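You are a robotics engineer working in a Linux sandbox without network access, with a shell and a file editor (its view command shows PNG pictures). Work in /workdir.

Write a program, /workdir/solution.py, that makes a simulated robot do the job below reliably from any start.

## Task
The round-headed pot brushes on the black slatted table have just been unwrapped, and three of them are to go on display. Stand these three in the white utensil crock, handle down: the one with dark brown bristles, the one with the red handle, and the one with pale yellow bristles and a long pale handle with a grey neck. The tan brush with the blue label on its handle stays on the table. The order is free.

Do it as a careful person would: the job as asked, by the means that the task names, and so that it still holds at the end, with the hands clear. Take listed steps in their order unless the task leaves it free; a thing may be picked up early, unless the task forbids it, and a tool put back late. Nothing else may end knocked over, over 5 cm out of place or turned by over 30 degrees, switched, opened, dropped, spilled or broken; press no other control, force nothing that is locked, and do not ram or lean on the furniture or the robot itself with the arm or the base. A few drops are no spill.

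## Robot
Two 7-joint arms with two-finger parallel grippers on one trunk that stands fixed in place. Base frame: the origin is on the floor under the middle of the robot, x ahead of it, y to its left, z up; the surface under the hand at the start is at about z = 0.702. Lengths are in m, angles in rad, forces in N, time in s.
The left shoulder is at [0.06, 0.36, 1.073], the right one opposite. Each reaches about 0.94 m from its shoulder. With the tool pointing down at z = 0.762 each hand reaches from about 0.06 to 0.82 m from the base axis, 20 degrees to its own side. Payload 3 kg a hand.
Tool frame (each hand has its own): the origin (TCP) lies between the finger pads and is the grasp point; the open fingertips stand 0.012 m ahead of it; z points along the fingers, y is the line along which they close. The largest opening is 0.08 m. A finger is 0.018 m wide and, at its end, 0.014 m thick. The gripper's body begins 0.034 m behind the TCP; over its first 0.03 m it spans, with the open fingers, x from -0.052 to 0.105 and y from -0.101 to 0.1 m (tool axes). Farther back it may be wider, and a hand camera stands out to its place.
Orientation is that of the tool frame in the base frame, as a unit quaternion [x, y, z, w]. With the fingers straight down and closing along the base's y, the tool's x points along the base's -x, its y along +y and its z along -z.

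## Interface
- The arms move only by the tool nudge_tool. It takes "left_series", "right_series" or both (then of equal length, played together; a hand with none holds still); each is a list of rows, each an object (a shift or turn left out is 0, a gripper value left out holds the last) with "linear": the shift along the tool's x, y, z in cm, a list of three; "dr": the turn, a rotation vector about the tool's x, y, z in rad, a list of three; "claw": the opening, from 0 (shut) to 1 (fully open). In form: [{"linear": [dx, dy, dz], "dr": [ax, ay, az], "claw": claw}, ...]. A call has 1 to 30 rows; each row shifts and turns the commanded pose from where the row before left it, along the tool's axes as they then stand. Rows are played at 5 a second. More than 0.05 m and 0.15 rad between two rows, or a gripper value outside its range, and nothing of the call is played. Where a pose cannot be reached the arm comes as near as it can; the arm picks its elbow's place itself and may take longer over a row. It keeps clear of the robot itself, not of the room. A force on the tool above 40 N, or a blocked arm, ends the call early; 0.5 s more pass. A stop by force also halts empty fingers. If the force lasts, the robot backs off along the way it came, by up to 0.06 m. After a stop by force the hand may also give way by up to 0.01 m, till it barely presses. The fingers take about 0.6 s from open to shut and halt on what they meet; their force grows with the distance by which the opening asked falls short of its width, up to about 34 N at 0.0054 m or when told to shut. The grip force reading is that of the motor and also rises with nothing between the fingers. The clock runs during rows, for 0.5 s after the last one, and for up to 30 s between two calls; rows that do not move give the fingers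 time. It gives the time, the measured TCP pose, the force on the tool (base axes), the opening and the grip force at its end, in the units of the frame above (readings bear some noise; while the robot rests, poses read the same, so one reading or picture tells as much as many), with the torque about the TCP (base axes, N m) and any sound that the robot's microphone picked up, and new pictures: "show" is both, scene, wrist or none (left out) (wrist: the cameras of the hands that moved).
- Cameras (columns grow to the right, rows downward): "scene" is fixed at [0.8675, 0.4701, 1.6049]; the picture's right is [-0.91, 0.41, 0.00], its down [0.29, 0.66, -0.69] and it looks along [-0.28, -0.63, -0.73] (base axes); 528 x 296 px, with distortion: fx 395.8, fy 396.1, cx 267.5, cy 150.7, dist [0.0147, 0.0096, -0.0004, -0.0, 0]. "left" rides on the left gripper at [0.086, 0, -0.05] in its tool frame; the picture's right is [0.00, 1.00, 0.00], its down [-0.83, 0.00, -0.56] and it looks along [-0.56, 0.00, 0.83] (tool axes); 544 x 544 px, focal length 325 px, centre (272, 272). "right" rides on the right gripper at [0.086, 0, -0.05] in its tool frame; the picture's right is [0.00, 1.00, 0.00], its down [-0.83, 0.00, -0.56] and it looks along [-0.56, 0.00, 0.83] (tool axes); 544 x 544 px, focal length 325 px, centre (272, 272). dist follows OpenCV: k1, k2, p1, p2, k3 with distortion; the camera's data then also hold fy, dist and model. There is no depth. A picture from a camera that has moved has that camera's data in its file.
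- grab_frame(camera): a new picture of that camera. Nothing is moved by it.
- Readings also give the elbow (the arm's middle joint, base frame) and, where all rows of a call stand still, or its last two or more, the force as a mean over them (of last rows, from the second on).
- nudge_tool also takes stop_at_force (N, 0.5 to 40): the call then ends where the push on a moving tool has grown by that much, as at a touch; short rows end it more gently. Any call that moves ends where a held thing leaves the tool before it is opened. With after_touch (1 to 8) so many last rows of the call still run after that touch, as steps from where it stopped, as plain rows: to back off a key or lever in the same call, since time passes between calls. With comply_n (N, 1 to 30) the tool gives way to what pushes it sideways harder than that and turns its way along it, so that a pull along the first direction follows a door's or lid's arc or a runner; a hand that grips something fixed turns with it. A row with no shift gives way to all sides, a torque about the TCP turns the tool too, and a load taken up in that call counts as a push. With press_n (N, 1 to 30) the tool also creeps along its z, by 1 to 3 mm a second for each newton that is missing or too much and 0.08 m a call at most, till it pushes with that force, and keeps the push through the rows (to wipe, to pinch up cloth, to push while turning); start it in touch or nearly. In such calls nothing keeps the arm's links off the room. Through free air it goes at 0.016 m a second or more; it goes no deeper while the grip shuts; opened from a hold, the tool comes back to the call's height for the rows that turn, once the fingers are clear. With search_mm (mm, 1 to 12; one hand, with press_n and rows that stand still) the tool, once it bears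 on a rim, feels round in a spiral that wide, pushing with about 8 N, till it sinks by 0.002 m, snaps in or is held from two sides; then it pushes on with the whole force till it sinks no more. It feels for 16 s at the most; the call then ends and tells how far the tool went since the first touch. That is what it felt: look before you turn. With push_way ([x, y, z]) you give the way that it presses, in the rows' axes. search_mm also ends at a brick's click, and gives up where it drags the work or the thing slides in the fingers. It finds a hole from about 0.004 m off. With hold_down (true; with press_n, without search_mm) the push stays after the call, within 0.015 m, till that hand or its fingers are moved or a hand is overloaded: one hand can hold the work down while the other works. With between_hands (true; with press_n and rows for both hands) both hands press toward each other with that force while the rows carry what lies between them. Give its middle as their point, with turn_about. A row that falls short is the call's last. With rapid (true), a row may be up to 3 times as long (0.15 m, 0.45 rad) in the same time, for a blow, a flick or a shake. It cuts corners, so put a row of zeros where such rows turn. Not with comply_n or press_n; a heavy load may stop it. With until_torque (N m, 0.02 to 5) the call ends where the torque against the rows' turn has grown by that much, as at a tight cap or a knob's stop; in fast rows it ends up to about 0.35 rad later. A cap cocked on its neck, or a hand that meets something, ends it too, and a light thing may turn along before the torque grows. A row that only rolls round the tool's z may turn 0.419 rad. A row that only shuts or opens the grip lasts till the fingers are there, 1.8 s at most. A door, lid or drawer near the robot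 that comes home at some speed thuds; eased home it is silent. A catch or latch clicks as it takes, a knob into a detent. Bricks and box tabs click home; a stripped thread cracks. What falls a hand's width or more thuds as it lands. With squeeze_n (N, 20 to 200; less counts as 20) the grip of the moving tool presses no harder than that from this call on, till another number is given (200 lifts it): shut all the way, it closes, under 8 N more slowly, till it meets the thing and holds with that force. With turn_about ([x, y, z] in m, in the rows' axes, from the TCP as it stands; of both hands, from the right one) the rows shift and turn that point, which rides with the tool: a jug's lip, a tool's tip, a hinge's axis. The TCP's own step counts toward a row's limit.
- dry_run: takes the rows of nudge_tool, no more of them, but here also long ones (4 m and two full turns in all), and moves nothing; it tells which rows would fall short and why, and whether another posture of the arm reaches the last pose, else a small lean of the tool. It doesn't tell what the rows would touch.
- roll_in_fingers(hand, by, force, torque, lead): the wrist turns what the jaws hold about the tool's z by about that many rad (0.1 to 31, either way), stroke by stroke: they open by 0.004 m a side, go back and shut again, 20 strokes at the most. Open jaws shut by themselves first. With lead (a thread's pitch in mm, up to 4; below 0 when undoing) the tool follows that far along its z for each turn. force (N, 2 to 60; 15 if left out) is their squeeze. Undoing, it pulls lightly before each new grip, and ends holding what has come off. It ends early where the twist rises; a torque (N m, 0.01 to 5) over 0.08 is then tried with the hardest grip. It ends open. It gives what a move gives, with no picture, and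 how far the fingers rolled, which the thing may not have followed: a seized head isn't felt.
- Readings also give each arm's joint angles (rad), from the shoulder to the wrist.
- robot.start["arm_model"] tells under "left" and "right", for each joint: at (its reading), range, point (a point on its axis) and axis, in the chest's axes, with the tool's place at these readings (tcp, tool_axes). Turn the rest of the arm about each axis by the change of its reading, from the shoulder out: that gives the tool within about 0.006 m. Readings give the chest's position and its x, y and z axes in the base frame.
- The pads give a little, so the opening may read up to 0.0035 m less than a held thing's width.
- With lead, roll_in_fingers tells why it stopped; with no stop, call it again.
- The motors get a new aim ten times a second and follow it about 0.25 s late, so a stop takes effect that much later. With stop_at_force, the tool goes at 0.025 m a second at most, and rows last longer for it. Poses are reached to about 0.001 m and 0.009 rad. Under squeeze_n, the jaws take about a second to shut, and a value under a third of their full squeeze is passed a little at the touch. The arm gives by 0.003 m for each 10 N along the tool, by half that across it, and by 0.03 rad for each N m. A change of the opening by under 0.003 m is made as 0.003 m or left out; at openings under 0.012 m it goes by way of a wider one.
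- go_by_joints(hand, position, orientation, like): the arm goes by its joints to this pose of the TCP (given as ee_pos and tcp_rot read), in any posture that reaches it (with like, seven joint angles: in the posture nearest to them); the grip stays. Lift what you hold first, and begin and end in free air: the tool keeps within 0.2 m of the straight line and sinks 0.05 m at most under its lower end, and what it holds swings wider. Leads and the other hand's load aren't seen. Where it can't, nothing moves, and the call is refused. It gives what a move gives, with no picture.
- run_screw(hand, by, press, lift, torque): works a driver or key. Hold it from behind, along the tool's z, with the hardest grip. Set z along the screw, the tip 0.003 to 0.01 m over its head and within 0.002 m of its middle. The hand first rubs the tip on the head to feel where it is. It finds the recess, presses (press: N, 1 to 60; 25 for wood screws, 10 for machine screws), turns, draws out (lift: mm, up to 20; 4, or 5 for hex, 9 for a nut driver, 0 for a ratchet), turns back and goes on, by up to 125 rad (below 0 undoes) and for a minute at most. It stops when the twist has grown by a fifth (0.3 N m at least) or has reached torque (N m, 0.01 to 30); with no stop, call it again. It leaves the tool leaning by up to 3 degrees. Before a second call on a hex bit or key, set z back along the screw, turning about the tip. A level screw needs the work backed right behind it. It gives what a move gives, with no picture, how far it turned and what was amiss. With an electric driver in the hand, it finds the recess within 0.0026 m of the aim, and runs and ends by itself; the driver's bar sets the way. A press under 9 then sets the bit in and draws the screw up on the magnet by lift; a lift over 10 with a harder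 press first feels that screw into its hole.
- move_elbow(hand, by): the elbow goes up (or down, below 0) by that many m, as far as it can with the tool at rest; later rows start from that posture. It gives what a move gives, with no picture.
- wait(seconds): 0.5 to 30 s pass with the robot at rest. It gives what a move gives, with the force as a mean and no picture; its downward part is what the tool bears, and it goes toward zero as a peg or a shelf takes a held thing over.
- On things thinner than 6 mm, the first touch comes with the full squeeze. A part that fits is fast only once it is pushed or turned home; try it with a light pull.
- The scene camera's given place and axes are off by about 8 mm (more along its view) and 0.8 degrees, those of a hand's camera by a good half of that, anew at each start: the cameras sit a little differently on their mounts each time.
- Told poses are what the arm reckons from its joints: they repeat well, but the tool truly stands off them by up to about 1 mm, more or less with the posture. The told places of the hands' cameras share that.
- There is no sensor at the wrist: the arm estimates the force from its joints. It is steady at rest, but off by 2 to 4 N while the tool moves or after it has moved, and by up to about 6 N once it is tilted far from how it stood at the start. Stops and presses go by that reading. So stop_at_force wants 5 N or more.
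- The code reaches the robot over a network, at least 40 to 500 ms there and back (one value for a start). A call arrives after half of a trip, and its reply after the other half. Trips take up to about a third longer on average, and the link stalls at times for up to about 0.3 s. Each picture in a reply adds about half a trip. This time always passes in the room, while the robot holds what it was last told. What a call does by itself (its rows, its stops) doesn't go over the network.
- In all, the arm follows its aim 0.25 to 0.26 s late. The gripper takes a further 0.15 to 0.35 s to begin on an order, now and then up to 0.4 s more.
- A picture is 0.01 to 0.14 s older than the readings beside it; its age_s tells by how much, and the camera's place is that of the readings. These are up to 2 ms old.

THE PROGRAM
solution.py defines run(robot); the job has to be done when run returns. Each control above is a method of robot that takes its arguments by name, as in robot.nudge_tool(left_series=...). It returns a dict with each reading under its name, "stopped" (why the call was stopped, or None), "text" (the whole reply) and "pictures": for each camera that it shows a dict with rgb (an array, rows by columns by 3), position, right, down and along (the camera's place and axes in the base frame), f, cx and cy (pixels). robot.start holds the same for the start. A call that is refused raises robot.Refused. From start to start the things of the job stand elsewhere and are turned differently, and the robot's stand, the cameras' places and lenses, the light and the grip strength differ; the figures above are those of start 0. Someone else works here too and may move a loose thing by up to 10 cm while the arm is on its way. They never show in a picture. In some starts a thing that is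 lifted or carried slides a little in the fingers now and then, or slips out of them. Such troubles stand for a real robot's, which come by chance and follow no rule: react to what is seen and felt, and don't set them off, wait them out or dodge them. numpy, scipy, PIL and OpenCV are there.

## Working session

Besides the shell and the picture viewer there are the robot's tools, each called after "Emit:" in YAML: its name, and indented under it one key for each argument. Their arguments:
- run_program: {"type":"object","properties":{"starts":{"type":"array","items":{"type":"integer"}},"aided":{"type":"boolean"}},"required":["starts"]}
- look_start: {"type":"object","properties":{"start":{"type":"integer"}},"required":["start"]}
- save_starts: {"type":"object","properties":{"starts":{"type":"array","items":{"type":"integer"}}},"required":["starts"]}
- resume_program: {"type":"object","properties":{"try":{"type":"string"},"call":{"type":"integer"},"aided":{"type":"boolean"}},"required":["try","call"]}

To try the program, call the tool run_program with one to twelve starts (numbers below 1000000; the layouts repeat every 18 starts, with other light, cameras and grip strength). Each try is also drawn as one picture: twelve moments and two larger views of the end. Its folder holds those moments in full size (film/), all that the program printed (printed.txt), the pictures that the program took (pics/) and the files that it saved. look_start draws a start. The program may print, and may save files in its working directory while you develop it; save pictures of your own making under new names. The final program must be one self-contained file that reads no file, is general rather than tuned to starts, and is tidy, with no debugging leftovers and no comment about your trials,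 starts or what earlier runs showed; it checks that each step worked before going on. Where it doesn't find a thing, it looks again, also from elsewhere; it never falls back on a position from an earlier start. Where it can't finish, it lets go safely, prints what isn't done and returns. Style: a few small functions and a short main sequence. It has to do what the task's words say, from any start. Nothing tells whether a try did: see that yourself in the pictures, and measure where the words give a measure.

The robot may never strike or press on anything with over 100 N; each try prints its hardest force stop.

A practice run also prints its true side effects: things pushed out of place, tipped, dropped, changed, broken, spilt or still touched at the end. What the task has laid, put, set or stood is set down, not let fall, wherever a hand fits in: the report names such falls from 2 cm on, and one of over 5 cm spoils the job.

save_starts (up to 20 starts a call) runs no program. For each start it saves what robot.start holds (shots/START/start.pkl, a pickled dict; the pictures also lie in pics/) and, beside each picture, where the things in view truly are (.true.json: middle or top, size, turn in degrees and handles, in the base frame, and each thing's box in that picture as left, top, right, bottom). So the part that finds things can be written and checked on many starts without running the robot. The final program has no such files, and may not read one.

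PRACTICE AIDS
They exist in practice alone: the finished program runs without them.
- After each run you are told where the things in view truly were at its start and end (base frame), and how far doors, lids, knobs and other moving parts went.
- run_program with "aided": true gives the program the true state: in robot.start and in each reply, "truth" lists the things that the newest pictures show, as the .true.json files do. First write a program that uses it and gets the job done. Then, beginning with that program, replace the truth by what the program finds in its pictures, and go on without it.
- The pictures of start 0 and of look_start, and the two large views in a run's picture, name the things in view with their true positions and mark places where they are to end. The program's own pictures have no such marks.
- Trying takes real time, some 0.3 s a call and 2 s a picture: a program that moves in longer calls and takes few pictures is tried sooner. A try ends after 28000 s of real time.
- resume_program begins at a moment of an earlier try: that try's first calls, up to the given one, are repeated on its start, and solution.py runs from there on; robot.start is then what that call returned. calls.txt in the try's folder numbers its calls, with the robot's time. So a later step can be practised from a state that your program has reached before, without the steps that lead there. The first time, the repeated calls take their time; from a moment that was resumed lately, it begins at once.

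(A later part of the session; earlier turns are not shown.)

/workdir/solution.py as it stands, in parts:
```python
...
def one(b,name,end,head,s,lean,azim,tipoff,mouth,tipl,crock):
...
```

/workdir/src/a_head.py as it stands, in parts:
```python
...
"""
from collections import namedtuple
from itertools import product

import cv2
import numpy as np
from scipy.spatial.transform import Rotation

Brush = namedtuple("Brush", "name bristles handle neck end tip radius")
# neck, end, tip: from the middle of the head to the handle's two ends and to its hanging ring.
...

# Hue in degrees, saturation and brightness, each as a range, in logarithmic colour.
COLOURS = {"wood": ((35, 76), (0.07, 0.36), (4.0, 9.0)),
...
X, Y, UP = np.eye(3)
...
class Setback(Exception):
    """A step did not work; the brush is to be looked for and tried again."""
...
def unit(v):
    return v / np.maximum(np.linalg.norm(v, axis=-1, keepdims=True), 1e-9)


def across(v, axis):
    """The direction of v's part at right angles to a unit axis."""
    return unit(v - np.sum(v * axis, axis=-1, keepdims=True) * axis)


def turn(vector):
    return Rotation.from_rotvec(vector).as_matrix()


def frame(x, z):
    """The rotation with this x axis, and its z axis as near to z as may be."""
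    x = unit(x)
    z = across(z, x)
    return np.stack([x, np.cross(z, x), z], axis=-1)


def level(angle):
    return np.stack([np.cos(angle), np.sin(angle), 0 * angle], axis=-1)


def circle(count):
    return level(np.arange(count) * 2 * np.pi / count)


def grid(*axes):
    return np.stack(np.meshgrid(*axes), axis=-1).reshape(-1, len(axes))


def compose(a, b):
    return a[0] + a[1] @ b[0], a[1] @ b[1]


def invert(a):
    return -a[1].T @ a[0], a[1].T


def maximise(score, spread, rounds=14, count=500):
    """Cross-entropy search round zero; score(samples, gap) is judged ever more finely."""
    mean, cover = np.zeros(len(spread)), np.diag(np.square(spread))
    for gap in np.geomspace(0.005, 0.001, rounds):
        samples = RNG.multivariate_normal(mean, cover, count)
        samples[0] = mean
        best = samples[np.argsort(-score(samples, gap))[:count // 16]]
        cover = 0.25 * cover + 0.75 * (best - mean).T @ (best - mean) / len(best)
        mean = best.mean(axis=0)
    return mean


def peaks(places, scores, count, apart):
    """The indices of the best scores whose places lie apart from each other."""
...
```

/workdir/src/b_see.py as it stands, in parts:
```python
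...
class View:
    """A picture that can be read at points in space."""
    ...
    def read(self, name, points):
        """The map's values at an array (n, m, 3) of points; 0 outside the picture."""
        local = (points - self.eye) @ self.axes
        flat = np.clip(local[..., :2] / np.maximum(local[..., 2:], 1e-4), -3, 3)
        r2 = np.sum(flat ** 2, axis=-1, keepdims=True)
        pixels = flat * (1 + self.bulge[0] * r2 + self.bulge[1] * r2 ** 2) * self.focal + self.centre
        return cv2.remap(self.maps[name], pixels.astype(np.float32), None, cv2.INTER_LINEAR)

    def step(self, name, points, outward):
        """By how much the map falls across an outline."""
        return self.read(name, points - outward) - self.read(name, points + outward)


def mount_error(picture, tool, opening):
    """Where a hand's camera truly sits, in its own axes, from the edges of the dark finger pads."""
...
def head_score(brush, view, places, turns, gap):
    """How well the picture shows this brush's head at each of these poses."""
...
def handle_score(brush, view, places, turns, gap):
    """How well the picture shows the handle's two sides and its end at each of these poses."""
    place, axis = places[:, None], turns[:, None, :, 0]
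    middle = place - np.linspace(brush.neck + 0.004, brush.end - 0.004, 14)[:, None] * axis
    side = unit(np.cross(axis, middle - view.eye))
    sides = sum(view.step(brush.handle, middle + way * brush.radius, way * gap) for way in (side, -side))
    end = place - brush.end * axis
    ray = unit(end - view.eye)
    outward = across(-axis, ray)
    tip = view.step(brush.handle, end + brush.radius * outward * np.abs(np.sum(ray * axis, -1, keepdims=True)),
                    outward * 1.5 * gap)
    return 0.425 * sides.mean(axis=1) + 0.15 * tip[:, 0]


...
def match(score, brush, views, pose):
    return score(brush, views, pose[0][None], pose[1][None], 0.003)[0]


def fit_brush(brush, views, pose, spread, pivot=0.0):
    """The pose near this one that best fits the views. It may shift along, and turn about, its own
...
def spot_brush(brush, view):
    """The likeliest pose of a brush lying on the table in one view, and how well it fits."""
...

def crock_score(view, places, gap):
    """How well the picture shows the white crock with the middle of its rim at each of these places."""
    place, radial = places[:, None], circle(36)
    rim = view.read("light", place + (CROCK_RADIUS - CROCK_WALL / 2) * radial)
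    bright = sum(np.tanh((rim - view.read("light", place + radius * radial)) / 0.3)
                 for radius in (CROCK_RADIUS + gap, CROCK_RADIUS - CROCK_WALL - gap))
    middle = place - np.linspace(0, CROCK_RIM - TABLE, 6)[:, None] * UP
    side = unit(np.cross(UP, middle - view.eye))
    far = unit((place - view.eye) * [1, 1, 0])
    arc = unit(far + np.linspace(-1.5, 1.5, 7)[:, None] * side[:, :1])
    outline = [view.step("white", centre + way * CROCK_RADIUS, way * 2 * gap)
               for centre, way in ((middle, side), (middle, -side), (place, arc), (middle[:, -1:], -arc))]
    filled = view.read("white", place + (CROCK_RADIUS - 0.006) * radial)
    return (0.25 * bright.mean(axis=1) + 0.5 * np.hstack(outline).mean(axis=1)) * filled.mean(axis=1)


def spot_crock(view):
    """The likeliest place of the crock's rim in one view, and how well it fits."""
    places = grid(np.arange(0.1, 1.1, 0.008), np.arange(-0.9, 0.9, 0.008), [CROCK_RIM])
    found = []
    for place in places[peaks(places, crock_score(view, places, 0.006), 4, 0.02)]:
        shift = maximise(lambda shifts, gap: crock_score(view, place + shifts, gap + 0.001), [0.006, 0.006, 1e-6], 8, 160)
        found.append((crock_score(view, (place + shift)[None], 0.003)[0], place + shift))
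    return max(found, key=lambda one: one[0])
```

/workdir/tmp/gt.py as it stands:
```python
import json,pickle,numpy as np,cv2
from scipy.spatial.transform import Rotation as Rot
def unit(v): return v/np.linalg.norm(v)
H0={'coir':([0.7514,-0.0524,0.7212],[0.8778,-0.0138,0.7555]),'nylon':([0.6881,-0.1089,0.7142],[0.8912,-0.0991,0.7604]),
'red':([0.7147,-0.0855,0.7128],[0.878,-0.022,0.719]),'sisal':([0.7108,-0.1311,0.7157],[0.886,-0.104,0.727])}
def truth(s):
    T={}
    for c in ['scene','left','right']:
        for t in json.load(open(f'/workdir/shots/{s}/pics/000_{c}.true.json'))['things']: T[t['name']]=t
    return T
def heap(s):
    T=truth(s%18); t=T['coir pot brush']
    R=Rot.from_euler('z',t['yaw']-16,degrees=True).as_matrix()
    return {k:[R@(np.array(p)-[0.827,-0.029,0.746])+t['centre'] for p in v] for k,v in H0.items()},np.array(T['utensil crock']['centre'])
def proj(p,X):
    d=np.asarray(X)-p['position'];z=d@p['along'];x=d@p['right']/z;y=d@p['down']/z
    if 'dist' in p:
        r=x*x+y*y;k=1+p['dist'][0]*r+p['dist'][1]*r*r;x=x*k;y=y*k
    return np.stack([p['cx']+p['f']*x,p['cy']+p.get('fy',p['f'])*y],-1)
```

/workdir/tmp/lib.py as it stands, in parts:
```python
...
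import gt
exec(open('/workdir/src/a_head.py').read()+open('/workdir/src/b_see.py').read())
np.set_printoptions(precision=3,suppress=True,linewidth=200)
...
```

View /workdir/tmp/m.png

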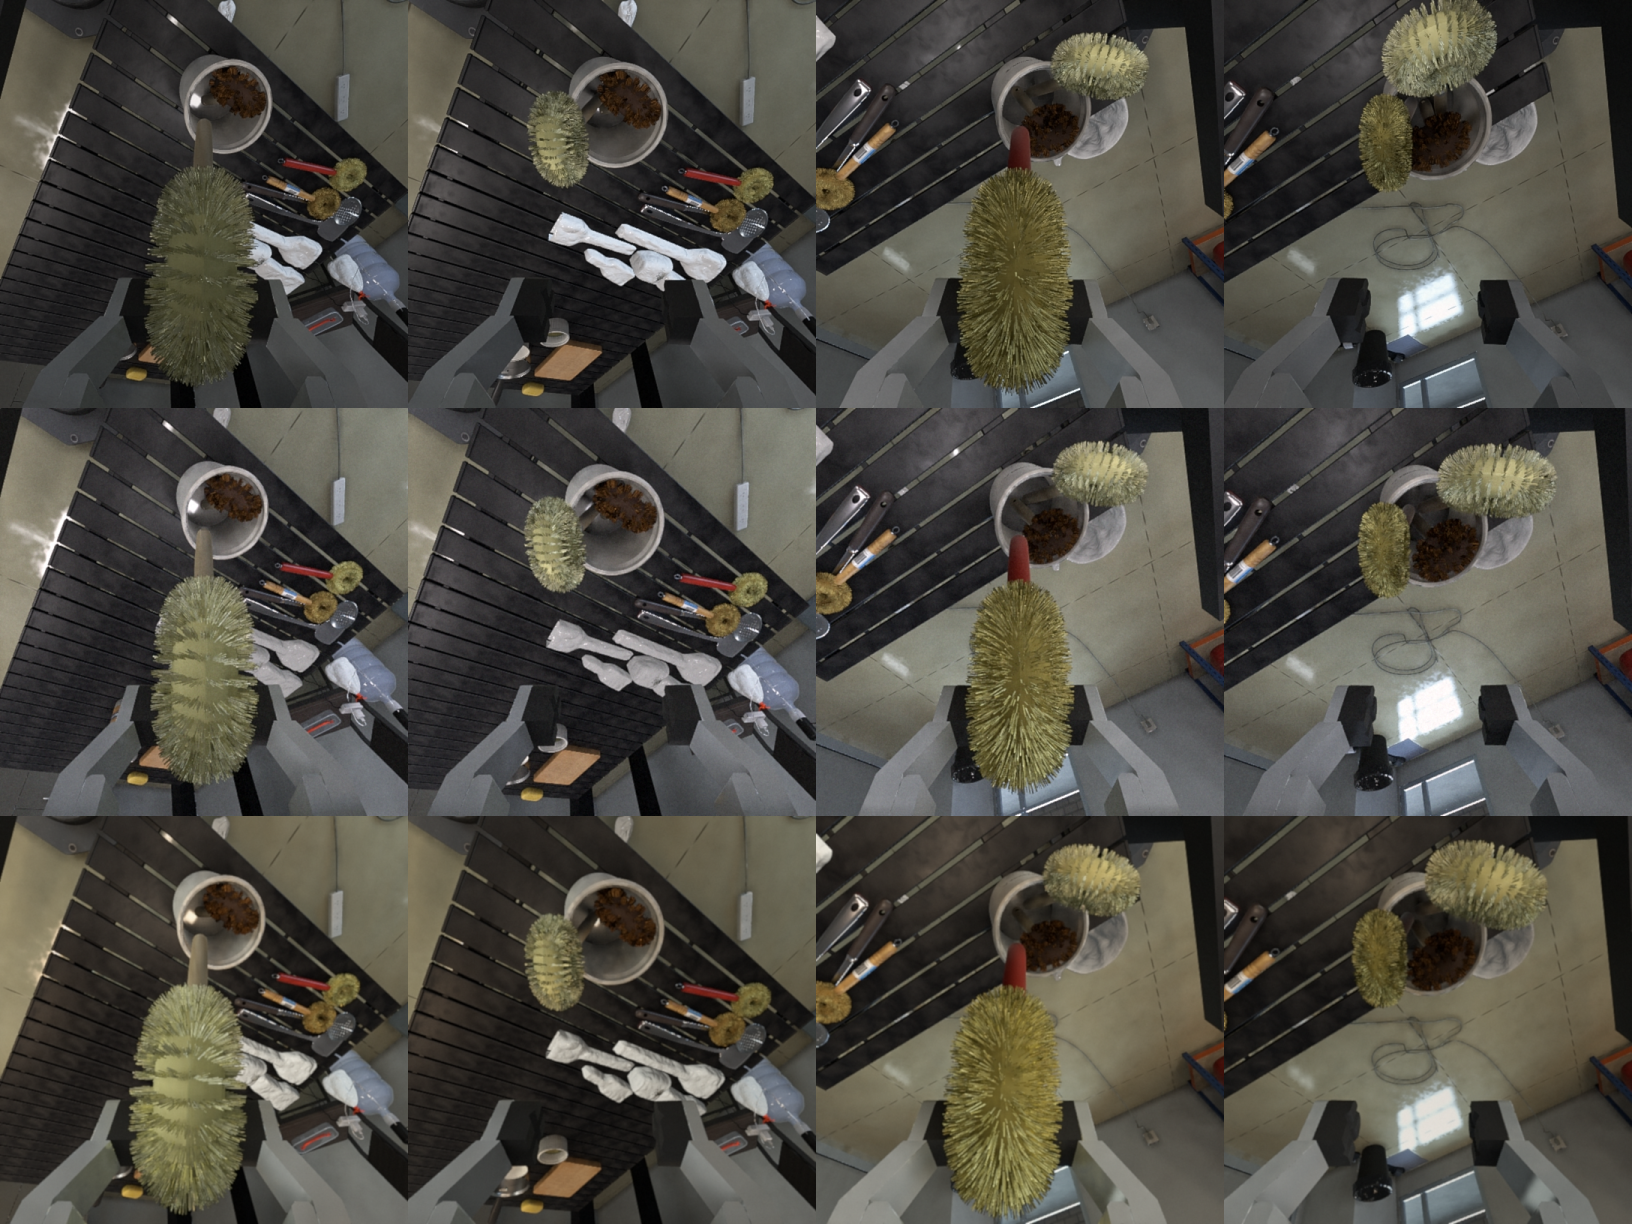

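```bash
cd /workdir && python3 - <<'E'
s=open('src/a_head.py').read()
old=s[s.index('Brush = namedtuple'):s.index('# Hue in degrees')]
new='''# neck, end, tip, grip: from the middle of the head to the handle's two ends, to the end of its
# hanging ring and to where it is picked up. radii: of the handle at its two ends.
# foot, mouth, slot: how far off the crock's axis it is stood, at the bottom and at the rim, and which way.
Brush = namedtuple("Brush", "name bristles handle neck end tip grip radii foot mouth slot")
# The brushes on top of the heap come first; the short one needs the crock's whole mouth.
BRUSHES = [Brush("dark brown", "brown", "wood", 0.043, 0.135, 0.135, 0.075, (0.009, 0.0103), -0.004, 0.009, -0.4),
           Brush("pale yellow", "yellow", "wood", 0.067, 0.209, 0.229, 0.094, (0.008, 0.0092), 0.016, 0.033, -2.5),
           Brush("red-handled", "olive", "red", 0.042, 0.175, 0.195, 0.105, (0.0075, 0.0105), 0.016, 0.033, 1.7)]
HEAD_RING, HEAD_TUBE, HEAD_GRIP = 0.023, 0.017, 0.021
TABLE = 0.702
CROCK_RADIUS, CROCK_WALL, CROCK_FLOOR, CROCK_RIM = 0.0615, 0.008, TABLE + 0.009, TABLE + 0.16

SIDE = {"left": 1, "right": -1}
OTHER = {"left": "right", "right": "left"}
UPPER_ARM, FOREARM = 0.3265, 0.3928
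# The gripper as balls (x, y, z, radius) in the tool's frame.
FINGERS = np.array([[0, side * y, z, radius] for side in (-1, 1)
                    for y, z, radius in ((0.028, 0.002, 0.011), (0.032, -0.018, 0.014))])
PALM = np.array([[0, y, -0.064, 0.03] for y in np.linspace(-0.07, 0.07, 5)] +
                [[0, -0.085, -0.049, 0.015], [0, 0.085, -0.049, 0.015], [-0.032, 0, -0.056, 0.022],
                 [0.045, 0, -0.062, 0.025], [0.085, 0, -0.057, 0.023], [0, 0, -0.13, 0.055], [0, 0, -0.2, 0.06]])

'''
s=s.replace(old,new)
s=s.replace("from itertools import product\n","").replace("from scipy.spatial.transform","from scipy.spatial.distance import cdist\nfrom scipy.spatial.transform")
s=s.replace('''def maximise(''','''def shifted(pose, offset):
    """The pose moved along its own axes."""
    return pose[0] + pose[1] @ offset, pose[1]


def placed(balls, pose):
    """Balls (x, y, z, radius) moved to a pose, or to each of several poses."""
    centres = pose[0][..., None, :] + balls[:, :3] @ np.swapaxes(pose[1], -1, -2)
    return np.concatenate([centres, np.broadcast_to(balls[:, 3:], centres[..., :1].shape)], axis=-1)


def maximise(''')
open('src/a_head.py','w').write(s)
s=open('src/b_see.py').read()
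s=s.replace('''    side = unit(np.cross(axis, middle - view.eye))
    sides = sum(view.step(brush.handle, middle + way * brush.radius, way * gap) for way in (side, -side))''','''    side, radii = unit(np.cross(axis, middle - view.eye)), np.linspace(*brush.radii, 14)[:, None]
    sides = sum(view.step(brush.handle, middle + way * radii, way * gap) for way in (side, -side))''')
s=s.replace("end + brush.radius * outward","end + radii[-1] * outward")
s=s.replace('''def crock_score(''','''def spot_standing(brush, view, crock):
    """The likeliest pose of a brush standing in the crock, and how well its head fits."""
    lean, way, roll = grid(np.linspace(0.03, 0.45, 8), np.arange(40) * np.pi / 20, np.arange(6) * np.pi / 6).T
    turns = frame(UP + lean[:, None] * level(way), level(roll))
    places = crock + (CROCK_FLOOR - CROCK_RIM) * UP + brush.tip * turns[:, :, 0]
    best = head_score(brush, view, places, turns, 0.004).argmax()
    pose = fit_brush(brush, [view], (places[best], turns[best]), [0.005, 0.005, 0.005, 0.2, 0.02, 0.02])
    return match(head_score, brush, view, pose), pose


def crock_score(''')
s=s.replace('''def spot_crock(view):
    """The likeliest place of the crock's rim in one view, and how well it fits."""
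    places = grid(np.arange(0.1, 1.1, 0.008), np.arange(-0.9, 0.9, 0.008), [CROCK_RIM])
    found = []
    for place in places[peaks(places, crock_score(view, places, 0.006), 4, 0.02)]:
        shift = maximise(lambda shifts, gap: crock_score(view, place + shifts, gap + 0.001), [0.006, 0.006, 1e-6], 8, 160)
        found.append((crock_score(view, (place + shift)[None], 0.003)[0], place + shift))
    return max(found, key=lambda one: one[0])
''','''def fit_crock(view, place):
    """The place of the crock's rim near this one that best fits the view, and how well."""
    place = place + maximise(lambda shifts, gap: crock_score(view, place + shifts, gap + 0.001), [0.006, 0.006, 1e-6])
    return crock_score(view, place[None], 0.003)[0], place


def spot_crock(view):
    """The likeliest place of the crock's rim in one view, and how well it fits."""
    places = grid(np.arange(0.1, 1.1, 0.008), np.arange(-0.9, 0.9, 0.008), [CROCK_RIM])
    return max((fit_crock(view, places[i]) for i in peaks(places, crock_score(view, places, 0.006), 3, 0.02)),
               key=lambda found: found[0])
''')
open('src/b_see.py','w').write(s)
E
cat > src/c_move.py <<'E'

# ---------------------------------------------------------------- moving

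class Rig:
    """The robot with its latest readings, what it holds and what it has seen."""

    def __init__(self, robot):
        self.robot, self.now = robot, robot.start
        pictures, model = robot.start["pictures"], robot.start["arm_model"]
        self.shoulder = {hand: np.add(robot.start["chest position"], model[hand]["point"][0]) for hand in SIDE}
        self.mount = {hand: mount_error(pictures[hand], self.pose(hand), self.width(hand)) for hand in SIDE}
        self.overview = View(pictures["scene"])
        self.load = {}          # hand: (brush, its pose in the tool's frame)
        self.crock = None       # the middle of its rim
        self.lying = {}         # brush: its pose when last seen on the table
        self.offered = []       # the brushes that have been brought over the crock
        self.standing = {}      # brush: its pose from the middle of the crock's rim
        self.blocked = []       # the places that the tool was kept from reaching

    def pose(self, hand):
        return np.array(self.now[hand + "_ee_pos"]), Rotation.from_quat(self.now[hand + "_tcp_rot"]).as_matrix()

    def width(self, hand):
        return self.now[hand + "_grip_width"]

    def look(self, camera):
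        picture = self.robot.grab_frame(camera=camera)["pictures"][camera]
        return View(picture, self.mount.get(camera, np.zeros(3)))

    def command(self, control, **arguments):
        """Call a control, and notice if it is refused or a brush has left the fingers."""
        try:
            self.now = control(**arguments)
        except self.robot.Refused as reason:
            raise Setback(f"a move was refused ({reason})")
        for hand in [hand for hand in self.load if self.width(hand) < 0.008]:
            del self.load[hand]
            raise Setback("it slipped out of the fingers")

    def grip(self, hand, opening):
        if opening > 0:
            self.load.pop(hand, None)
        self.command(self.robot.nudge_tool, **{hand + "_series": [{"claw": min(opening / 0.08, 1.0)}] * 3})
        return self.width(hand)

    def advance(self, hand, goal, step=0.04, **stops):
        """Move the tool straight toward a pose; the distance that is left."""
        place, axes = self.pose(hand)
        shift, twist = goal[0] - place, Rotation.from_matrix(axes.T @ goal[1]).as_rotvec()
        count = int(max(np.linalg.norm(shift) / step, np.linalg.norm(twist) / 0.12)) + 1
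        rows = [{"linear": (100 * shift @ axes @ turn(twist * row / count) / count).tolist(),
                 "dr": (twist / count).tolist()} for row in range(count)]
        for first in range(0, count, 30):
            self.command(self.robot.nudge_tool, **{hand + "_series": rows[first:first + 30]}, **stops)
            if self.now["stopped"]:
                break
        return np.linalg.norm(goal[0] - self.pose(hand)[0])

    def glide(self, hand, goal, **options):
        if self.advance(hand, goal, **options) > 0.006:
            self.blocked.append(goal[0])
            raise Setback("the hand was held up")

    def travel(self, hand, goal):
        """Go to a pose, elbow up, by a way that passes over the crock and its brushes."""
        start, end = (aloft(self, pose, self.load.get(hand)) for pose in (self.pose(hand), goal))
        if start[0][2] > self.pose(hand)[0][2] + 0.02:
            self.advance(hand, start)
        wrist, _, roll = limb(self, hand, end)
        ahead, aside, _ = wrist - self.shoulder[hand]
        self.command(self.robot.go_by_joints, hand=hand, position=end[0].tolist(),
                     orientation=Rotation.from_matrix(end[1]).as_quat().tolist(),
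                     like=[float(-SIDE[hand] * np.arctan2(aside, ahead)), 0.2, 0.0, 1.9, 0.0, 1.05, float(roll - 0.785)])
        if np.linalg.norm(goal[0] - self.pose(hand)[0]) > 0.003:
            self.glide(hand, goal)

    def park(self, hand):
        place = self.shoulder[hand] + [0.25, SIDE[hand] * 0.27, 0.08]
        if np.linalg.norm(place - self.pose(hand)[0]) > 0.02:
            self.travel(hand, (place, frame(np.array([-1.0, -SIDE[hand], 0]), -UP)))


# ---------------------------------------------------------------- planning

def brush_balls(brush):
    return np.vstack([np.column_stack([HEAD_RING * circle(8), np.full(8, HEAD_TUBE)]),
                      np.linspace([-0.04, 0, 0, 0.009], [0.009 - brush.tip, 0, 0, 0.009], 12)])


def hand_balls(load):
    return np.vstack([FINGERS, PALM] + ([placed(brush_balls(load[0]), load[1])] if load else []))


def lowest(balls):
    return (balls[..., 2] - balls[..., 3]).min(axis=-1)


def obstacles(rig):
    """The crock's upper half and the upper part of each brush in it, as sets of balls."""
    if rig.crock is None:
        return []
    wall = np.vstack([(CROCK_RADIUS - 0.004) * circle(24) - depth * UP for depth in (0.004, 0.04, 0.08)])
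    sets = [np.column_stack([wall, np.full(len(wall), 0.004)])]
    sets += [placed(brush_balls(brush), pose) for brush, pose in rig.standing.items()]
    return [balls[balls[:, 2] > -0.09] + [*rig.crock, 0] for balls in sets]


def aloft(rig, tool, load, way=UP):
    """The tool's pose moved this way until it and its load are higher than all that is in the crock."""
    inside = [brush for brush in rig.offered if not load or brush != load[0]]
    top = max([CROCK_RIM] + [CROCK_FLOOR + brush.tip + HEAD_RING + HEAD_TUBE for brush in inside])
    rise = np.maximum(top + 0.04 - lowest(placed(hand_balls(load), tool)), 0)
    return tool[0] + rise[..., None] * way / way[..., 2:], tool[1]


def limb(rig, hand, tool):
    """The wrist, the raised elbow, and the last joint's angle from the middle of its range, at a pose."""
    shoulder, axis = rig.shoulder[hand], tool[1][..., 2]
    heel, elbow = tool[0] - 0.207 * axis, shoulder
    for _ in range(2):
        inward = across(elbow - heel, axis)
        wrist = heel + 0.088 * inward
        line, span = unit(wrist - shoulder), np.linalg.norm(wrist - shoulder, axis=-1, keepdims=True)
        foot = np.clip((UPPER_ARM ** 2 - FOREARM ** 2 + span ** 2) / (2 * span), -UPPER_ARM, UPPER_ARM)
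        elbow = shoulder + foot * line + np.sqrt(UPPER_ARM ** 2 - foot ** 2) * across(UP, line)
    roll = SIDE[hand] * np.arctan2(np.sum(inward * tool[1][..., 1], axis=-1), np.sum(inward * tool[1][..., 0], axis=-1))
    return wrist, elbow, (roll + 0.785 + np.pi) % (2 * np.pi) - np.pi


def shortfall(values, enough, least):
    """A cost that is 0 from `enough` up and 1 at `least`, and rises steeply below that."""
    return (np.maximum(enough - values, 0) / (enough - least)) ** 3


def strain(rig, hand, tools, load=None):
    """The cost of each pose: for lack of reach, and for nearness to the table, the crock and its brushes."""
    wrist, elbow, roll = limb(rig, hand, tools)
    line = wrist - rig.shoulder[hand]
    cost = (shortfall(UPPER_ARM + FOREARM - np.linalg.norm(line, axis=1), 0.05, 0.012)
            + shortfall(np.linalg.norm(line[:, :2], axis=1), 0.32, 0.18) + shortfall(2.86 - np.abs(roll), 0.6, 0.15)
            + shortfall(lowest(placed(PALM, tools)) - TABLE, 0.04, 0.012))
    arm = np.linspace(wrist, elbow, 6, axis=1)
    balls = np.hstack([placed(hand_balls(load), tools), np.dstack([arm, np.full(arm.shape[:2], 0.07)])])
    for others in obstacles(rig):
        gaps = (cdist(balls[..., :3].reshape(-1, 3), others[:, :3]) - others[:, 3]).min(axis=1)
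        cost += shortfall((gaps.reshape(len(balls), -1) - balls[..., 3]).min(axis=1), 0.035, 0.0)
    for place in rig.blocked:
        cost += 3 * np.exp(-np.sum((tools[0] - place) ** 2, axis=1) / 0.015 ** 2)
    return cost


def exposure(rig, places):
    """The cost of holding a brush over each place: least over the middle of a bare patch of table."""
    around = np.vstack([radius * circle(12) for radius in (0.04, 0.09, 0.14, 0.19)])
    return 1 - rig.overview.read("black", (places * [1, 1, 0])[:, None] + around + TABLE * UP).mean(axis=1)


def cheapest(poses, costs):
    """The hand and the pose with the least cost; costs is a dict by hand."""
    hand = min(costs, key=lambda hand: costs[hand].min())
    best = costs[hand].argmin()
    return hand, (poses[0][best], poses[1][best])

E
cat > src/d_job.py <<'E'

# ---------------------------------------------------------------- the job

def look_down_at(rig, place):
    """A view from above by the hand that holds a brush, or else by the one that gets there best."""
    load = next(iter(rig.load.values()), None)
    heading, aside = grid(np.arange(16) * np.pi / 8, [-0.14, 0.14] if load else [0.0]).T
    turns = frame(-level(heading), -UP)
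    tools = aloft(rig, (place * [1, 1, 0] + 1.12 * UP + aside[:, None] * turns[:, :, 1], turns), load)
    tools = tools[0] + (0.42 * (tools[0][:, 2:] - place[2]) - 0.065) * turns[:, :, 0], turns
    liking = -0.1 * np.cos(heading) + (2 * exposure(rig, tools[0]) if load else 0)
    hand, tool = cheapest(tools, {hand: strain(rig, hand, tools, load) + liking for hand in rig.load or SIDE})
    rig.park(OTHER[hand])
    rig.travel(hand, tool)
    return rig.look(hand)


def guesses(rig, spot, last, place_of):
    """Where to look for a thing: where it last was, where the scene camera shows it, then all over."""
    if last is not None:
        yield place_of(last)
    yield place_of(spot(rig.look("scene"))[1])
    yield from grid([0.45, 0.75], [-0.15, 0.15, -0.45, 0.45], [TABLE])


def search(rig, name, spot, enough, last, place_of):
    """Look for a thing with a hand's camera until it is seen well enough; the view and the find."""
    for place in guesses(rig, spot, last, place_of):
        view = look_down_at(rig, place)
        quality, found = spot(view)
        if quality > enough:
            return view, found
    raise Setback(f"the {name} was not found")


def survey(rig):
    """Find the crock and see which brushes stand in it; the view."""
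    view, rig.crock = search(rig, "crock", spot_crock, 0.3, rig.crock, lambda place: place)
    rig.standing = {}
    for brush in rig.offered:
        quality, (place, axes) = spot_standing(brush, view, rig.crock)
        if quality > 0.3 and all(brush != held for held, _ in rig.load.values()):
            rig.standing[brush] = place - rig.crock, axes
    return view


def plan_grasp(rig, brush, hands):
    """The hand and the pose that take the lying brush by its handle, with the camera at the handle's end."""
    place, axes = rig.lying[brush]
    slide, lean, roll = grid([-0.005, 0, 0.012, 0.024, 0.036], np.radians(range(0, 17, 4)), np.radians(range(-20, 21, 5))).T
    turns = frame(-axes[:, 0], -UP) @ turn(roll[:, None] * X) @ turn(-lean[:, None] * Y)
    tools = shifted((place - (brush.grip + slide[:, None]) * axes[:, 0], turns), -0.002 * UP)
    above = aloft(rig, tools, (brush, compose(invert((tools[0][0], turns[0])), (place, axes))), -turns[:, :, 2])
    over_crock = rig.crock + 0.3 * UP + 0.04 * circle(8), frame(-circle(8), -UP)
    liking = (slide / 0.035) ** 2 + (lean / 0.25) ** 2 + (roll / 0.2) ** 2
    return cheapest(tools, {hand: strain(rig, hand, tools) + strain(rig, hand, above) + liking
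                            + strain(rig, OTHER[hand], over_crock).min() for hand in hands})


def confirm(rig, brush, views, spread):
    """Fit the lying brush to these views; it must show well in each of them."""
    rig.lying[brush] = fit_brush(brush, views, rig.lying[brush], spread, brush.grip)
    if min(match(brush_score, brush, [view], rig.lying[brush]) for view in views) < 0.45:
        raise Setback("it is no longer where it was")


def pick_up(rig, brush):
    """Find the brush, take it by the handle and lift it; the hand that holds it."""
    _, rig.lying[brush] = search(rig, "brush", lambda view: spot_brush(brush, view), 0.5, rig.lying.get(brush),
                                 lambda pose: shifted(pose, -brush.grip * X)[0])
    hand, grasp = plan_grasp(rig, brush, SIDE)
    rig.park(OTHER[hand])
    views = []
    for aside in (-0.06, 0.06):
        rig.travel(hand, aloft(rig, shifted(grasp, [0.07, aside, -0.22]), None))
        views.append(rig.look(hand))
    confirm(rig, brush, views, [0.008, 0.005, 0.008, 0.2, 0.06, 0.04])
    rig.grip(hand, 0.036)
    rig.glide(hand, shifted(plan_grasp(rig, brush, [hand])[1], -0.05 * UP))
    confirm(rig, brush, views + [rig.look(hand)], [0.002, 0.003, 0.002, 0.05, 0.015, 0.015])
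    _, grasp = plan_grasp(rig, brush, [hand])
    rig.glide(hand, grasp, stop_at_force=8)
    if not 0.011 < rig.grip(hand, 0) < 0.025:
        rig.blocked.append(grasp[0])
        raise Setback("the fingers did not close on the handle")
    rig.load[hand] = brush, compose(invert(rig.pose(hand)), rig.lying[brush])
    rig.glide(hand, shifted(grasp, -0.08 * UP), step=0.015)
    rig.advance(hand, aloft(rig, grasp, rig.load[hand], -grasp[1][:, 2]))
    return hand


def hand_over(rig, giver):
    """Pass the brush to the other hand, which takes its head by the faces; that hand."""
    taker, (brush, held) = OTHER[giver], rig.load[giver]
    taken = HEAD_GRIP * UP, frame(-UP, -SIDE[taker] * Y)
    ahead, aside, swerve = grid(np.arange(0.4, 0.76, 0.05), np.arange(-0.5, 0.51, 0.05), [-0.5, 0, 0.5]).T
    heads = np.column_stack([ahead, aside, 0 * ahead + TABLE]), frame(level(SIDE[taker] * np.pi / 2 + swerve) + UP, UP)
    offers = aloft(rig, compose(heads, invert(held)), (brush, held))
    takes = compose(compose(offers, held), invert(taken))
    costs = (strain(rig, giver, offers) + strain(rig, taker, takes) + strain(rig, taker, shifted(takes, [0.08, 0, -0.14]))
             + 3 * exposure(rig, offers[0]) + 0.3 * swerve ** 2)
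    rig.travel(giver, cheapest(offers, {giver: costs})[1])
    rig.grip(taker, 0.08)
    pose, views = compose(rig.pose(giver), held), []
    for offset in ([0.08, 0, -0.14], [0, 0, -0.1]):
        (rig.glide if views else rig.travel)(taker, shifted(compose(pose, invert(taken)), offset))
        views.append(rig.look(taker))
    pose = fit_brush(brush, views, pose, [0.01, 0.003, 0.004, 0.2, 0.1, 0.03], brush.grip)
    if min(match(head_score, brush, view, pose) for view in views) < 0.3:
        raise Setback("its head is not seen in the hand")
    rig.load[giver] = brush, compose(invert(rig.pose(giver)), pose)
    rig.glide(taker, compose(pose, invert(taken)), stop_at_force=8)
    if not 0.025 < rig.grip(taker, 0) < 0.04:
        raise Setback("the fingers did not close on the head")
    rig.load[taker] = brush, taken
    rig.grip(giver, 0.06)
    rig.glide(giver, shifted(rig.pose(giver), -0.11 * UP))
    rig.park(giver)
    return taker


def plan_entry(rig, hand):
    """The tool's pose at which the held brush stands on the crock's bottom, clear of the others."""
    brush, held = load = rig.load[hand]
    way, roll = grid(np.arange(36) * np.pi / 18, [0, np.pi]).T
    feet = rig.crock + (CROCK_FLOOR - CROCK_RIM) * UP + brush.foot * level(way)
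    axes = unit(rig.crock + brush.mouth * level(way) - feet)
    tools = compose((feet + brush.tip * axes, frame(axes, level(way + roll))), invert(held))
    costs = sum(strain(rig, hand, (tools[0] + rise * axes, tools[1]), load) for rise in (0, 0.04, 0.08))
    costs += strain(rig, hand, aloft(rig, tools, load, axes)) - 0.5 * np.cos(way - brush.slot) + 0.05 * tools[1][:, 0, 0]
    return cheapest(tools, {hand: costs})[1]


def lower_into_crock(rig, hand):
    """Bring the handle's tip into the crock's mouth and down to its bottom."""
    brush, held = rig.load[hand]
    view = survey(rig)
    pose = fit_brush(brush, [view], compose(rig.pose(hand), held), [0.005, 0.004, 0.001, 0.01, 0.02, 0.08], -HEAD_GRIP)
    rig.load[hand] = brush, compose(invert(rig.pose(hand)), pose)
    if brush not in rig.offered:
        rig.offered.append(brush)
    goal = plan_entry(rig, hand)
    axis = goal[1] @ rig.load[hand][1][1][:, 0]
    rig.travel(hand, aloft(rig, goal, rig.load[hand], axis))
    for rise in (0.135, 0.025):
        quality, place = fit_crock(rig.look(hand), rig.crock)
        if quality < 0.15 or np.linalg.norm(place - rig.crock) > 0.012:
            raise Setback("the crock is no longer where it was")
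        goal, rig.crock = (goal[0] + place - rig.crock, goal[1]), place
        if rig.advance(hand, (goal[0] + rise * axis, goal[1]), stop_at_force=8) > 0.006:
            break
    else:
        rig.advance(hand, (goal[0] - 0.008 * axis, goal[1]), step=0.003, stop_at_force=5)
    if (rig.pose(hand)[0] - goal[0]) @ axis > 0.012:
        rig.blocked.append(goal[0])
        raise Setback("the handle did not reach the bottom")


def stand_in_crock(rig, hand):
    """Stand the held brush in the crock, let go, and see that it stands."""
    brush = rig.load[hand][0]
    for tries_left in range(4, -1, -1):
        try:
            lower_into_crock(rig, hand)
            break
        except Setback:
            if hand not in rig.load or not tries_left:
                raise
    rig.grip(hand, rig.width(hand) + 0.013)
    rig.advance(hand, (rig.pose(hand)[0] + 0.12 * UP, rig.pose(hand)[1]))
    survey(rig)
    if brush not in rig.standing:
        raise Setback("it is not seen standing in the crock")


def put_down(rig, hand):
    """Lower the held brush to the table near where it lay, until it touches."""
    brush, held = load = rig.load[hand]
    place, axes = shifted(rig.lying[brush], -brush.grip * X)
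    swerve, roll = grid(np.arange(-6, 6) * np.pi / 6, np.arange(4) * np.pi / 2).T
    turns = turn(swerve[:, None] * UP) @ frame(axes[:, 0] * [1, 1, 0] + 0.2 * UP, UP) @ turn(roll[:, None] * X)
    tools = compose(shifted((place + 0.02 * UP, turns), brush.grip * X), invert(held))
    _, goal = cheapest(tools, {hand: strain(rig, hand, tools, load) + np.abs(swerve)})
    rig.travel(hand, aloft(rig, goal, load))
    rig.advance(hand, (goal[0] - 0.04 * UP, goal[1]), stop_at_force=6)


def clear_hands(rig):
    """Let go of whatever is held, gently, and take both hands away."""
    for hand in sorted(SIDE, key=lambda hand: hand in rig.load):
        with suppress(Setback):
            if hand in rig.load:
                put_down(rig, hand)
        with suppress(Setback):
            if np.linalg.norm(rig.pose(hand)[0] - rig.rest[hand][0]) > 0.02:
                rig.grip(hand, max(rig.width(hand) + 0.013, 0.036))
                rig.advance(hand, shifted(rig.pose(hand), -0.1 * UP))
                rig.park(hand)


def run(robot):
    rig = Rig(robot)
    for brush in [brush for _ in range(2) for brush in BRUSHES for _ in range(3)]:
        try:
            if brush not in rig.standing:
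                survey(rig)
            if brush not in rig.standing:
                stand_in_crock(rig, hand_over(rig, pick_up(rig, brush)))
        except Setback as setback:
            print(f"The {brush.name} brush: {setback}.")
            clear_hands(rig)
    clear_hands(rig)
    missing = [brush.name for brush in BRUSHES if brush not in rig.standing]
    print(f"Not done: no {' and no '.join(missing)} brush stands in the crock." if missing
          else "All three brushes stand in the crock.")
E
python3 - <<'E'
s=open('/workdir/src/c_move.py').read()
s=s.replace('''        place = self.shoulder[hand] + [0.25, SIDE[hand] * 0.27, 0.08]
        if np.linalg.norm(place - self.pose(hand)[0]) > 0.02:
            self.travel(hand, (place, frame(np.array([-1.0, -SIDE[hand], 0]), -UP)))''','''        if np.linalg.norm(self.pose(hand)[0] - self.rest[hand][0]) > 0.02:
            self.travel(hand, self.rest[hand])''')
s=s.replace('''        self.mount = {''','''        self.rest = {hand: (self.shoulder[hand] + [0.27, side * 0.27, 0.08], frame(-X - side * Y, -UP))
                     for hand, side in SIDE.items()}
        self.mount = {''')
open('/workdir/src/c_move.py','w').write(s)
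s=open('/workdir/src/a_head.py').read()
s=s.replace("from collections import namedtuple\n","from collections import namedtuple\nfrom contextlib import suppress\n")
open('/workdir/src/a_head.py','w').write(s)
E
cat > src/z_dev.py <<'E'


# ================================================================ development harness
import pickle, time, traceback
np.set_printoptions(precision=3, suppress=True, linewidth=250)
_LOG = open("log.txt", "w"); _PICS = []; _FITS = []; _T = {}
_KEY = {"dark brown": "coir pot", "pale yellow": "nylon pot", "red-handled": "red-h"}
def _note(*a): print(*a, file=_LOG, flush=True)
def _truth(key):
    return next((t for n, t in _T.items() if n.startswith(key)), None)
def _err(brush, pose):
    t = _truth(_KEY[brush.name])
    if not t: return ""
    yaw, tilt = np.radians(t["yaw"]), np.radians(t["tilt"])
    u = np.array([np.cos(tilt) * np.cos(yaw), np.cos(tilt) * np.sin(yaw), np.sin(tilt)])
    u = max((u, -u, u * [-1, -1, 1], u * [1, 1, -1]), key=lambda v: v @ pose[1][:, 0])
    h = t["centre"] + u * (t["size"][0] / 2 - 0.04)
    e = [pose[1].T @ (pose[0] - d * pose[1][:, 0] - (h - d * u)) * 1000 for d in (0, brush.grip, brush.tip)]
    return "ERR head %s grip %s tip %s" % tuple(np.round(x).astype(int) for x in e)
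class _Proxy:
    def __init__(s, r): s.r = r; s.start = r.start; s.Refused = r.Refused; s.n = 0
    def __getattr__(s, name):
        def call(**kw):
            s.n += 1
            try: out = getattr(s.r, name)(**kw)
            except s.Refused as e:
                _note(s.n, name, "REFUSED", kw.get("position"), e); raise
            for t in out.get("truth") or []: _T[t["name"]] = t
            if name == "grab_frame":
                p = out["pictures"][kw["camera"]]; _PICS.append(dict(p, cam=kw["camera"], call=s.n, truth=out.get("truth"), rgb=cv2.imencode(".png", p["rgb"])[1]))
                _note(s.n, "pic", len(_PICS) - 1, kw["camera"])
            else:
                h = kw.get("hand") or ("left" if "left_series" in kw else "right")
                _note(s.n, name[:5], h[0], "t%.0f" % out["clock"], np.array(out[h + "_ee_pos"]), "w", out[h + "_grip_width"], "F", out[h + "_wrist_force"],
                      "q", np.round(out[h + "_joint angles"], 2), ("like7 %.2f" % kw["like"][6]) if "like" in kw else "", "STOP " + out["stopped"][:90] if out["stopped"] else "",
                      "SOUND " + out["text"][out["text"].find("sound"):][:80] if "sound" in out["text"] else "")
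            return out
        return call
def _wrap(name, after):
    f = globals()[name]
    def g(*a, **k):
        _wrap.depth += 1
        try: r = f(*a, **k)
        finally: _wrap.depth -= 1
        if not _wrap.depth: after(r, *a, **k)
        return r
    globals()[name] = g
_wrap.depth = 0
_vinit = View.__init__
def _vi(self, picture, *a):
    _vinit(self, picture, *a); self.n = len(_PICS) - 1
    if _PICS and "eye" not in _PICS[-1]: _PICS[-1]["eye"] = self.eye
View.__init__ = _vi
def _cerr(p):
    t = _truth("utensil"); return "ERR %s" % np.round((p - t["centre"])[:2] * 1000) if t else ""
def _b(tag, brush, views, pose, q):
    _FITS.append((tag, brush.name, [v.n for v in views], pose)); _note("   ", tag, brush.name, "q", np.round(q, 2), pose[0], pose[1][:, 0], pose[1][:, 2], _err(brush, pose))
def _c(r, v, *a):
    _FITS.append(("crock", "", [v.n], r[1])); _note("    crock q %.2f" % r[0], r[1], _cerr(r[1]))
_wrap("spot_brush", lambda r, b, v: _b("spot", b, [v], r[1], r[0]))
_wrap("spot_standing", lambda r, b, v, c: _b("standing", b, [v], r[1], r[0]))
_wrap("fit_brush", lambda r, b, vs, *a: _b("fit", b, vs, r, [[match(s, b, v, r) for s in (head_score, handle_score)] for v in vs][-1] + [match(brush_score, b, [v], r) for v in vs]))
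_wrap("spot_crock", _c); _wrap("fit_crock", _c)
_wrap("cheapest", lambda r, poses, costs: _note("    plan", r[0], r[1][0], "z", r[1][1][:, 2], "x", r[1][1][:, 0], {h: round(float(c.min()), 2) for h, c in costs.items()}))
def _stage(name):
    f = globals()[name]
    def g(*a, **k):
        _note("==", name, *[x.name if isinstance(x, Brush) else x for x in a[1:]])
        try: return f(*a, **k)
        except Setback as e:
            _note("!! SETBACK in", name, e); raise
    globals()[name] = g
for _n in ("survey", "pick_up", "hand_over", "lower_into_crock", "put_down", "clear_hands"): _stage(_n)
_run = run
def run(robot):
    try: _run(_Proxy(robot))
    except Exception: print(traceback.format_exc()[-900:]); _note(traceback.format_exc())
    finally: pickle.dump((_PICS, _FITS), open("log.pkl", "wb"))
E
cat > build.sh <<'E'
#!/bin/bash
cd /workdir; cat src/a_head.py src/b_see.py src/c_move.py src/d_job.py > solution.py
[ "$1" = final ] || cat src/z_dev.py $2 >> solution.py
python3 -m py_compile solution.py && wc -l solution.py
E
chmod +x build.sh; ./build.sh
cat > tmp/t3.py <<'E'
import sys,pickle;sys.path.insert(0,'/workdir/tmp')
import gt
exec(''.join(open('/workdir/src/'+f).read() for f in ('a_head.py','b_see.py','c_move.py','d_job.py')))
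np.set_printoptions(precision=3,suppress=True,linewidth=200)
class R: pass
for s in range(18):
    r=R();r.start=pickle.load(open(f'shots/{s}/start.pkl','rb'));rig=Rig(r);H,c=gt.heap(s);rig.crock=np.r_[c[:2],.862]
    o=f'{s:2d} {rig.mount["left"]*1000} {rig.mount["right"]*1000}'
    for b,k in zip(BRUSHES,['coir','nylon','red']):
        rig.lying[b]=H[k][1]-.006*unit(H[k][1]-H[k][0]),frame(H[k][1]-H[k][0],UP)
        h,g=plan_grasp(rig,b,SIDE);l=compose(invert(g),rig.lying[b])
        o+=f' | {h[0]} s{-l[0][0]:.3f} z{g[1][:,2]}'
    print(o)
E
python3 tmp/t3.py
```

```text
745 solution.py
 0 [ 0.598 -2.238  5.569] [ 0.597 -1.061 -6.037] | r s0.075 z[ 0.304  0.093 -0.948] | r s0.094 z[ 0.221  0.011 -0.975] | r s0.105 z[ 0.098  0.038 -0.994]
 1 [ 3.856 -3.531 -8.59 ] [ 0.534 -0.354  4.916] | r s0.087 z[ 0.304  0.093 -0.948] | r s0.094 z[ 0.221  0.011 -0.975] | r s0.117 z[ 0.098  0.038 -0.994]
 2 [ -2.58   -7.618 -16.408] [-3.389 -3.936 -5.595] | l s0.075 z[ 0.238  0.389 -0.89 ] | l s0.089 z[-0.011  0.221 -0.975] | l s0.104 z[ 0.253  0.283 -0.925]
 3 [ 1.73  -1.918  1.279] [-0.725  5.229 -1.772] | r s0.087 z[ 0.304  0.093 -0.948] | r s0.094 z[ 0.221  0.011 -0.975] | r s0.117 z[ 0.098  0.038 -0.994]
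 4 [-3.866  0.199  3.035] [4.6   0.388 0.74 ] | l s0.087 z[ 0.329  0.009 -0.944] | r s0.094 z[ 0.221  0.011 -0.975] | r s0.117 z[ 0.098  0.038 -0.994]
 5 [-4.866 -0.976  1.435] [-3.    -1.227  2.633] | l s0.075 z[ 0.118  0.222 -0.968] | l s0.094 z[ 0.149  0.164 -0.975] | l s0.105 z[ 0.014  0.032 -0.999]
 6 [ 0.993 -2.622 -7.657] [-3.873  1.1   -6.015] | l s0.075 z[ 0.24   0.073 -0.968] | r s0.094 z[ 0.221  0.011 -0.975] | r s0.105 z[ 0.033  0.013 -0.999]
 7 [-1.146 -1.545 -7.574] [-4.598 -0.44   4.696] | l s0.075 z[ 0.24   0.073 -0.968] | r s0.094 z[ 0.221  0.011 -0.975] | l s0.105 z[ 0.033  0.013 -0.999]
 8 [-3.261 -3.083 -1.047] [-4.262 -2.64   4.578] | r s0.075 z[ 0.304  0.093 -0.948] | r s0.094 z[ 0.221  0.011 -0.975] | r s0.105 z[ 0.098  0.038 -0.994]
 9 [ 0.594 -3.57  -2.102] [3.466 0.739 3.411] | r s0.087 z[ 0.304  0.093 -0.948] | r s0.094 z[ 0.221  0.011 -0.975] | r s0.117 z[ 0.098  0.038 -0.994]
10 [ 0.266 -0.193 -1.019] [-0.87   3.547 -6.776] | l s0.075 z[ 0.24   0.073 -0.968] | r s0.094 z[ 0.221  0.011 -0.975] | l s0.105 z[ 0.033  0.013 -0.999]
11 [1.259 0.604 4.926] [ -1.39    2.651 -14.386] | r s0.087 z[ 0.304  0.093 -0.948] | r s0.094 z[ 0.221  0.011 -0.975] | r s0.117 z[ 0.098  0.038 -0.994]
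12 [ 2.869  4.32  -1.249] [-0.127 -2.413 -2.377] | l s0.075 z[ 0.24   0.073 -0.968] | l s0.094 z[ 0.221  0.011 -0.975] | l s0.105 z[ 0.033  0.013 -0.999]
13 [-0.593  1.95  -5.452] [ 1.136  6.428 -5.619] | l s0.075 z[ 0.24   0.073 -0.968] | r s0.094 z[ 0.221  0.011 -0.975] | r s0.105 z[ 0.033  0.013 -0.999]
14 [-0.402  1.665  5.968] [ 4.139  1.914 -3.527] | r s0.087 z[ 0.304  0.093 -0.948] | r s0.094 z[ 0.221  0.011 -0.975] | r s0.117 z[ 0.098  0.038 -0.994]
15 [-2.139 -3.44  -3.71 ] [-1.741 -2.353 -6.126] | l s0.075 z[ 0.24   0.073 -0.968] | l s0.094 z[ 0.221  0.011 -0.975] | l s0.105 z[ 0.033  0.013 -0.999]
16 [ 4.726 -4.023  2.106] [-5.406 -3.86  -6.752] | r s0.087 z[ 0.304  0.093 -0.948] | r s0.094 z[ 0.221  0.011 -0.975] | r s0.117 z[ 0.098  0.038 -0.994]
17 [ 4.398 -0.691 -6.348] [1.268 4.027 2.259] | r s0.075 z[ 0.304  0.093 -0.948] | r s0.094 z[ 0.221  0.011 -0.975] | r s0.105 z[ 0.098  0.038 -0.994]
```

Emit:
run_program:
  starts: [180,181,182]
  aided: true

```text
start 180: the program ran to its end; ended at 328 s after 166 calls; force stops 0; side effects: none; picture: runs/005_start180/film.png
truly, at the start (base frame, m): coir pot brush middle [0.827, -0.029, 0.746], turned 16.0 degrees; utensil crock middle [0.476, -0.051, 0.782], turned -22.0 degrees; nylon pot brush middle [0.798, -0.102, 0.739], turned 4.0 degrees; red-handled pot brush middle [0.806, -0.049, 0.716], turned 21.0 degrees
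truly, at the end (base frame, m): coir pot brush middle [0.485, -0.062, 0.799], turned -43.0 degrees; utensil crock middle [0.476, -0.051, 0.782], turned -22.0 degrees; nylon pot brush middle [0.457, -0.013, 0.843], turned 110.0 degrees; red-handled pot brush middle [0.766, -0.03, 0.74], turned 111.0 degrees
The red-handled brush: a move was refused (it found no way there; nothing moved).
The red-handled brush: a move was refused (it found no way there; nothing moved).
The red-handled brush: a move was refused (it found no way there; nothing moved).
The red-handled brush: a move was refused (it found no way there; nothing moved).
The red-handled brush: a move was refused (it found no way there; nothing moved).
The red-handled brush: a move was refused (it found no way there; nothing moved).
Not done: no red-handled brush stands in the crock.

start 181: the program ran to its end; ended at 336 s after 170 calls; force stops 0; side effects: none; picture: runs/005_start181/film.png
truly, at the start (base frame, m): coir pot brush middle [0.827, 0.021, 0.746], turned 16.0 degrees; utensil crock middle [0.38, -0.284, 0.782], turned 86.0 degrees; nylon pot brush middle [0.798, -0.052, 0.739], turned 4.0 degrees; red-handled pot brush middle [0.806, 0.001, 0.716], turned 21.0 degrees
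truly, at the end (base frame, m): coir pot brush middle [0.395, -0.286, 0.799], turned -5.0 degrees; utensil crock middle [0.38, -0.284, 0.782], turned 86.0 degrees; nylon pot brush middle [0.376, -0.317, 0.833], turned -69.0 degrees; red-handled pot brush middle [0.359, -0.278, 0.824], turned -84.0 degrees
The pale yellow brush: the hand was held up.
The red-handled brush: it slipped out of the fingers.
All three brushes stand in the crock.

start 182: the program ran to its end; ended at 481 s after 246 calls; force stops 0; side effects: none; picture: runs/005_start182/film.png
truly, at the start (base frame, m): coir pot brush middle [0.679, 0.127, 0.746], turned 106.0 degrees; utensil crock middle [0.693, -0.19, 0.782], turned -43.0 degrees; nylon pot brush middle [0.752, 0.098, 0.739], turned 94.0 degrees; red-handled pot brush middle [0.699, 0.106, 0.716], turned 111.0 degrees
truly, at the end (base frame, m): coir pot brush middle [0.71, -0.201, 0.799], turned -26.0 degrees; utensil crock middle [0.695, -0.193, 0.782], turned -46.0 degrees; nylon pot brush middle [0.753, 0.097, 0.738], turned 98.0 degrees; red-handled pot brush middle [0.695, 0.101, 0.716], turned 106.0 degrees
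The dark brown brush: a move was refused (it found no way there; nothing moved).
The dark brown brush: a move was refused (it found no way there; nothing moved).
The pale yellow brush: a move was refused (it found no way there; nothing moved).
The pale yellow brush: a move was refused (it found no way there; nothing moved).
The pale yellow brush: a move was refused (it found no way there; nothing moved).
The red-handled brush: the hand was held up.
The red-handled brush: the hand was held up.
The red-handled brush: the hand was held up.
The pale yellow brush: a move was refused (it found no way there; nothing moved).
The pale yellow brush: a move was refused (it found no way there; nothing moved).
The pale yellow brush: a move was refused (it found no way there; nothing moved).
The red-handled brush: the hand was held up.
The red-handled brush: the hand was held up.
The red-handled brush: the hand was held up.
Not done: no pale yellow and no red-handled brush stands in the crock.
```

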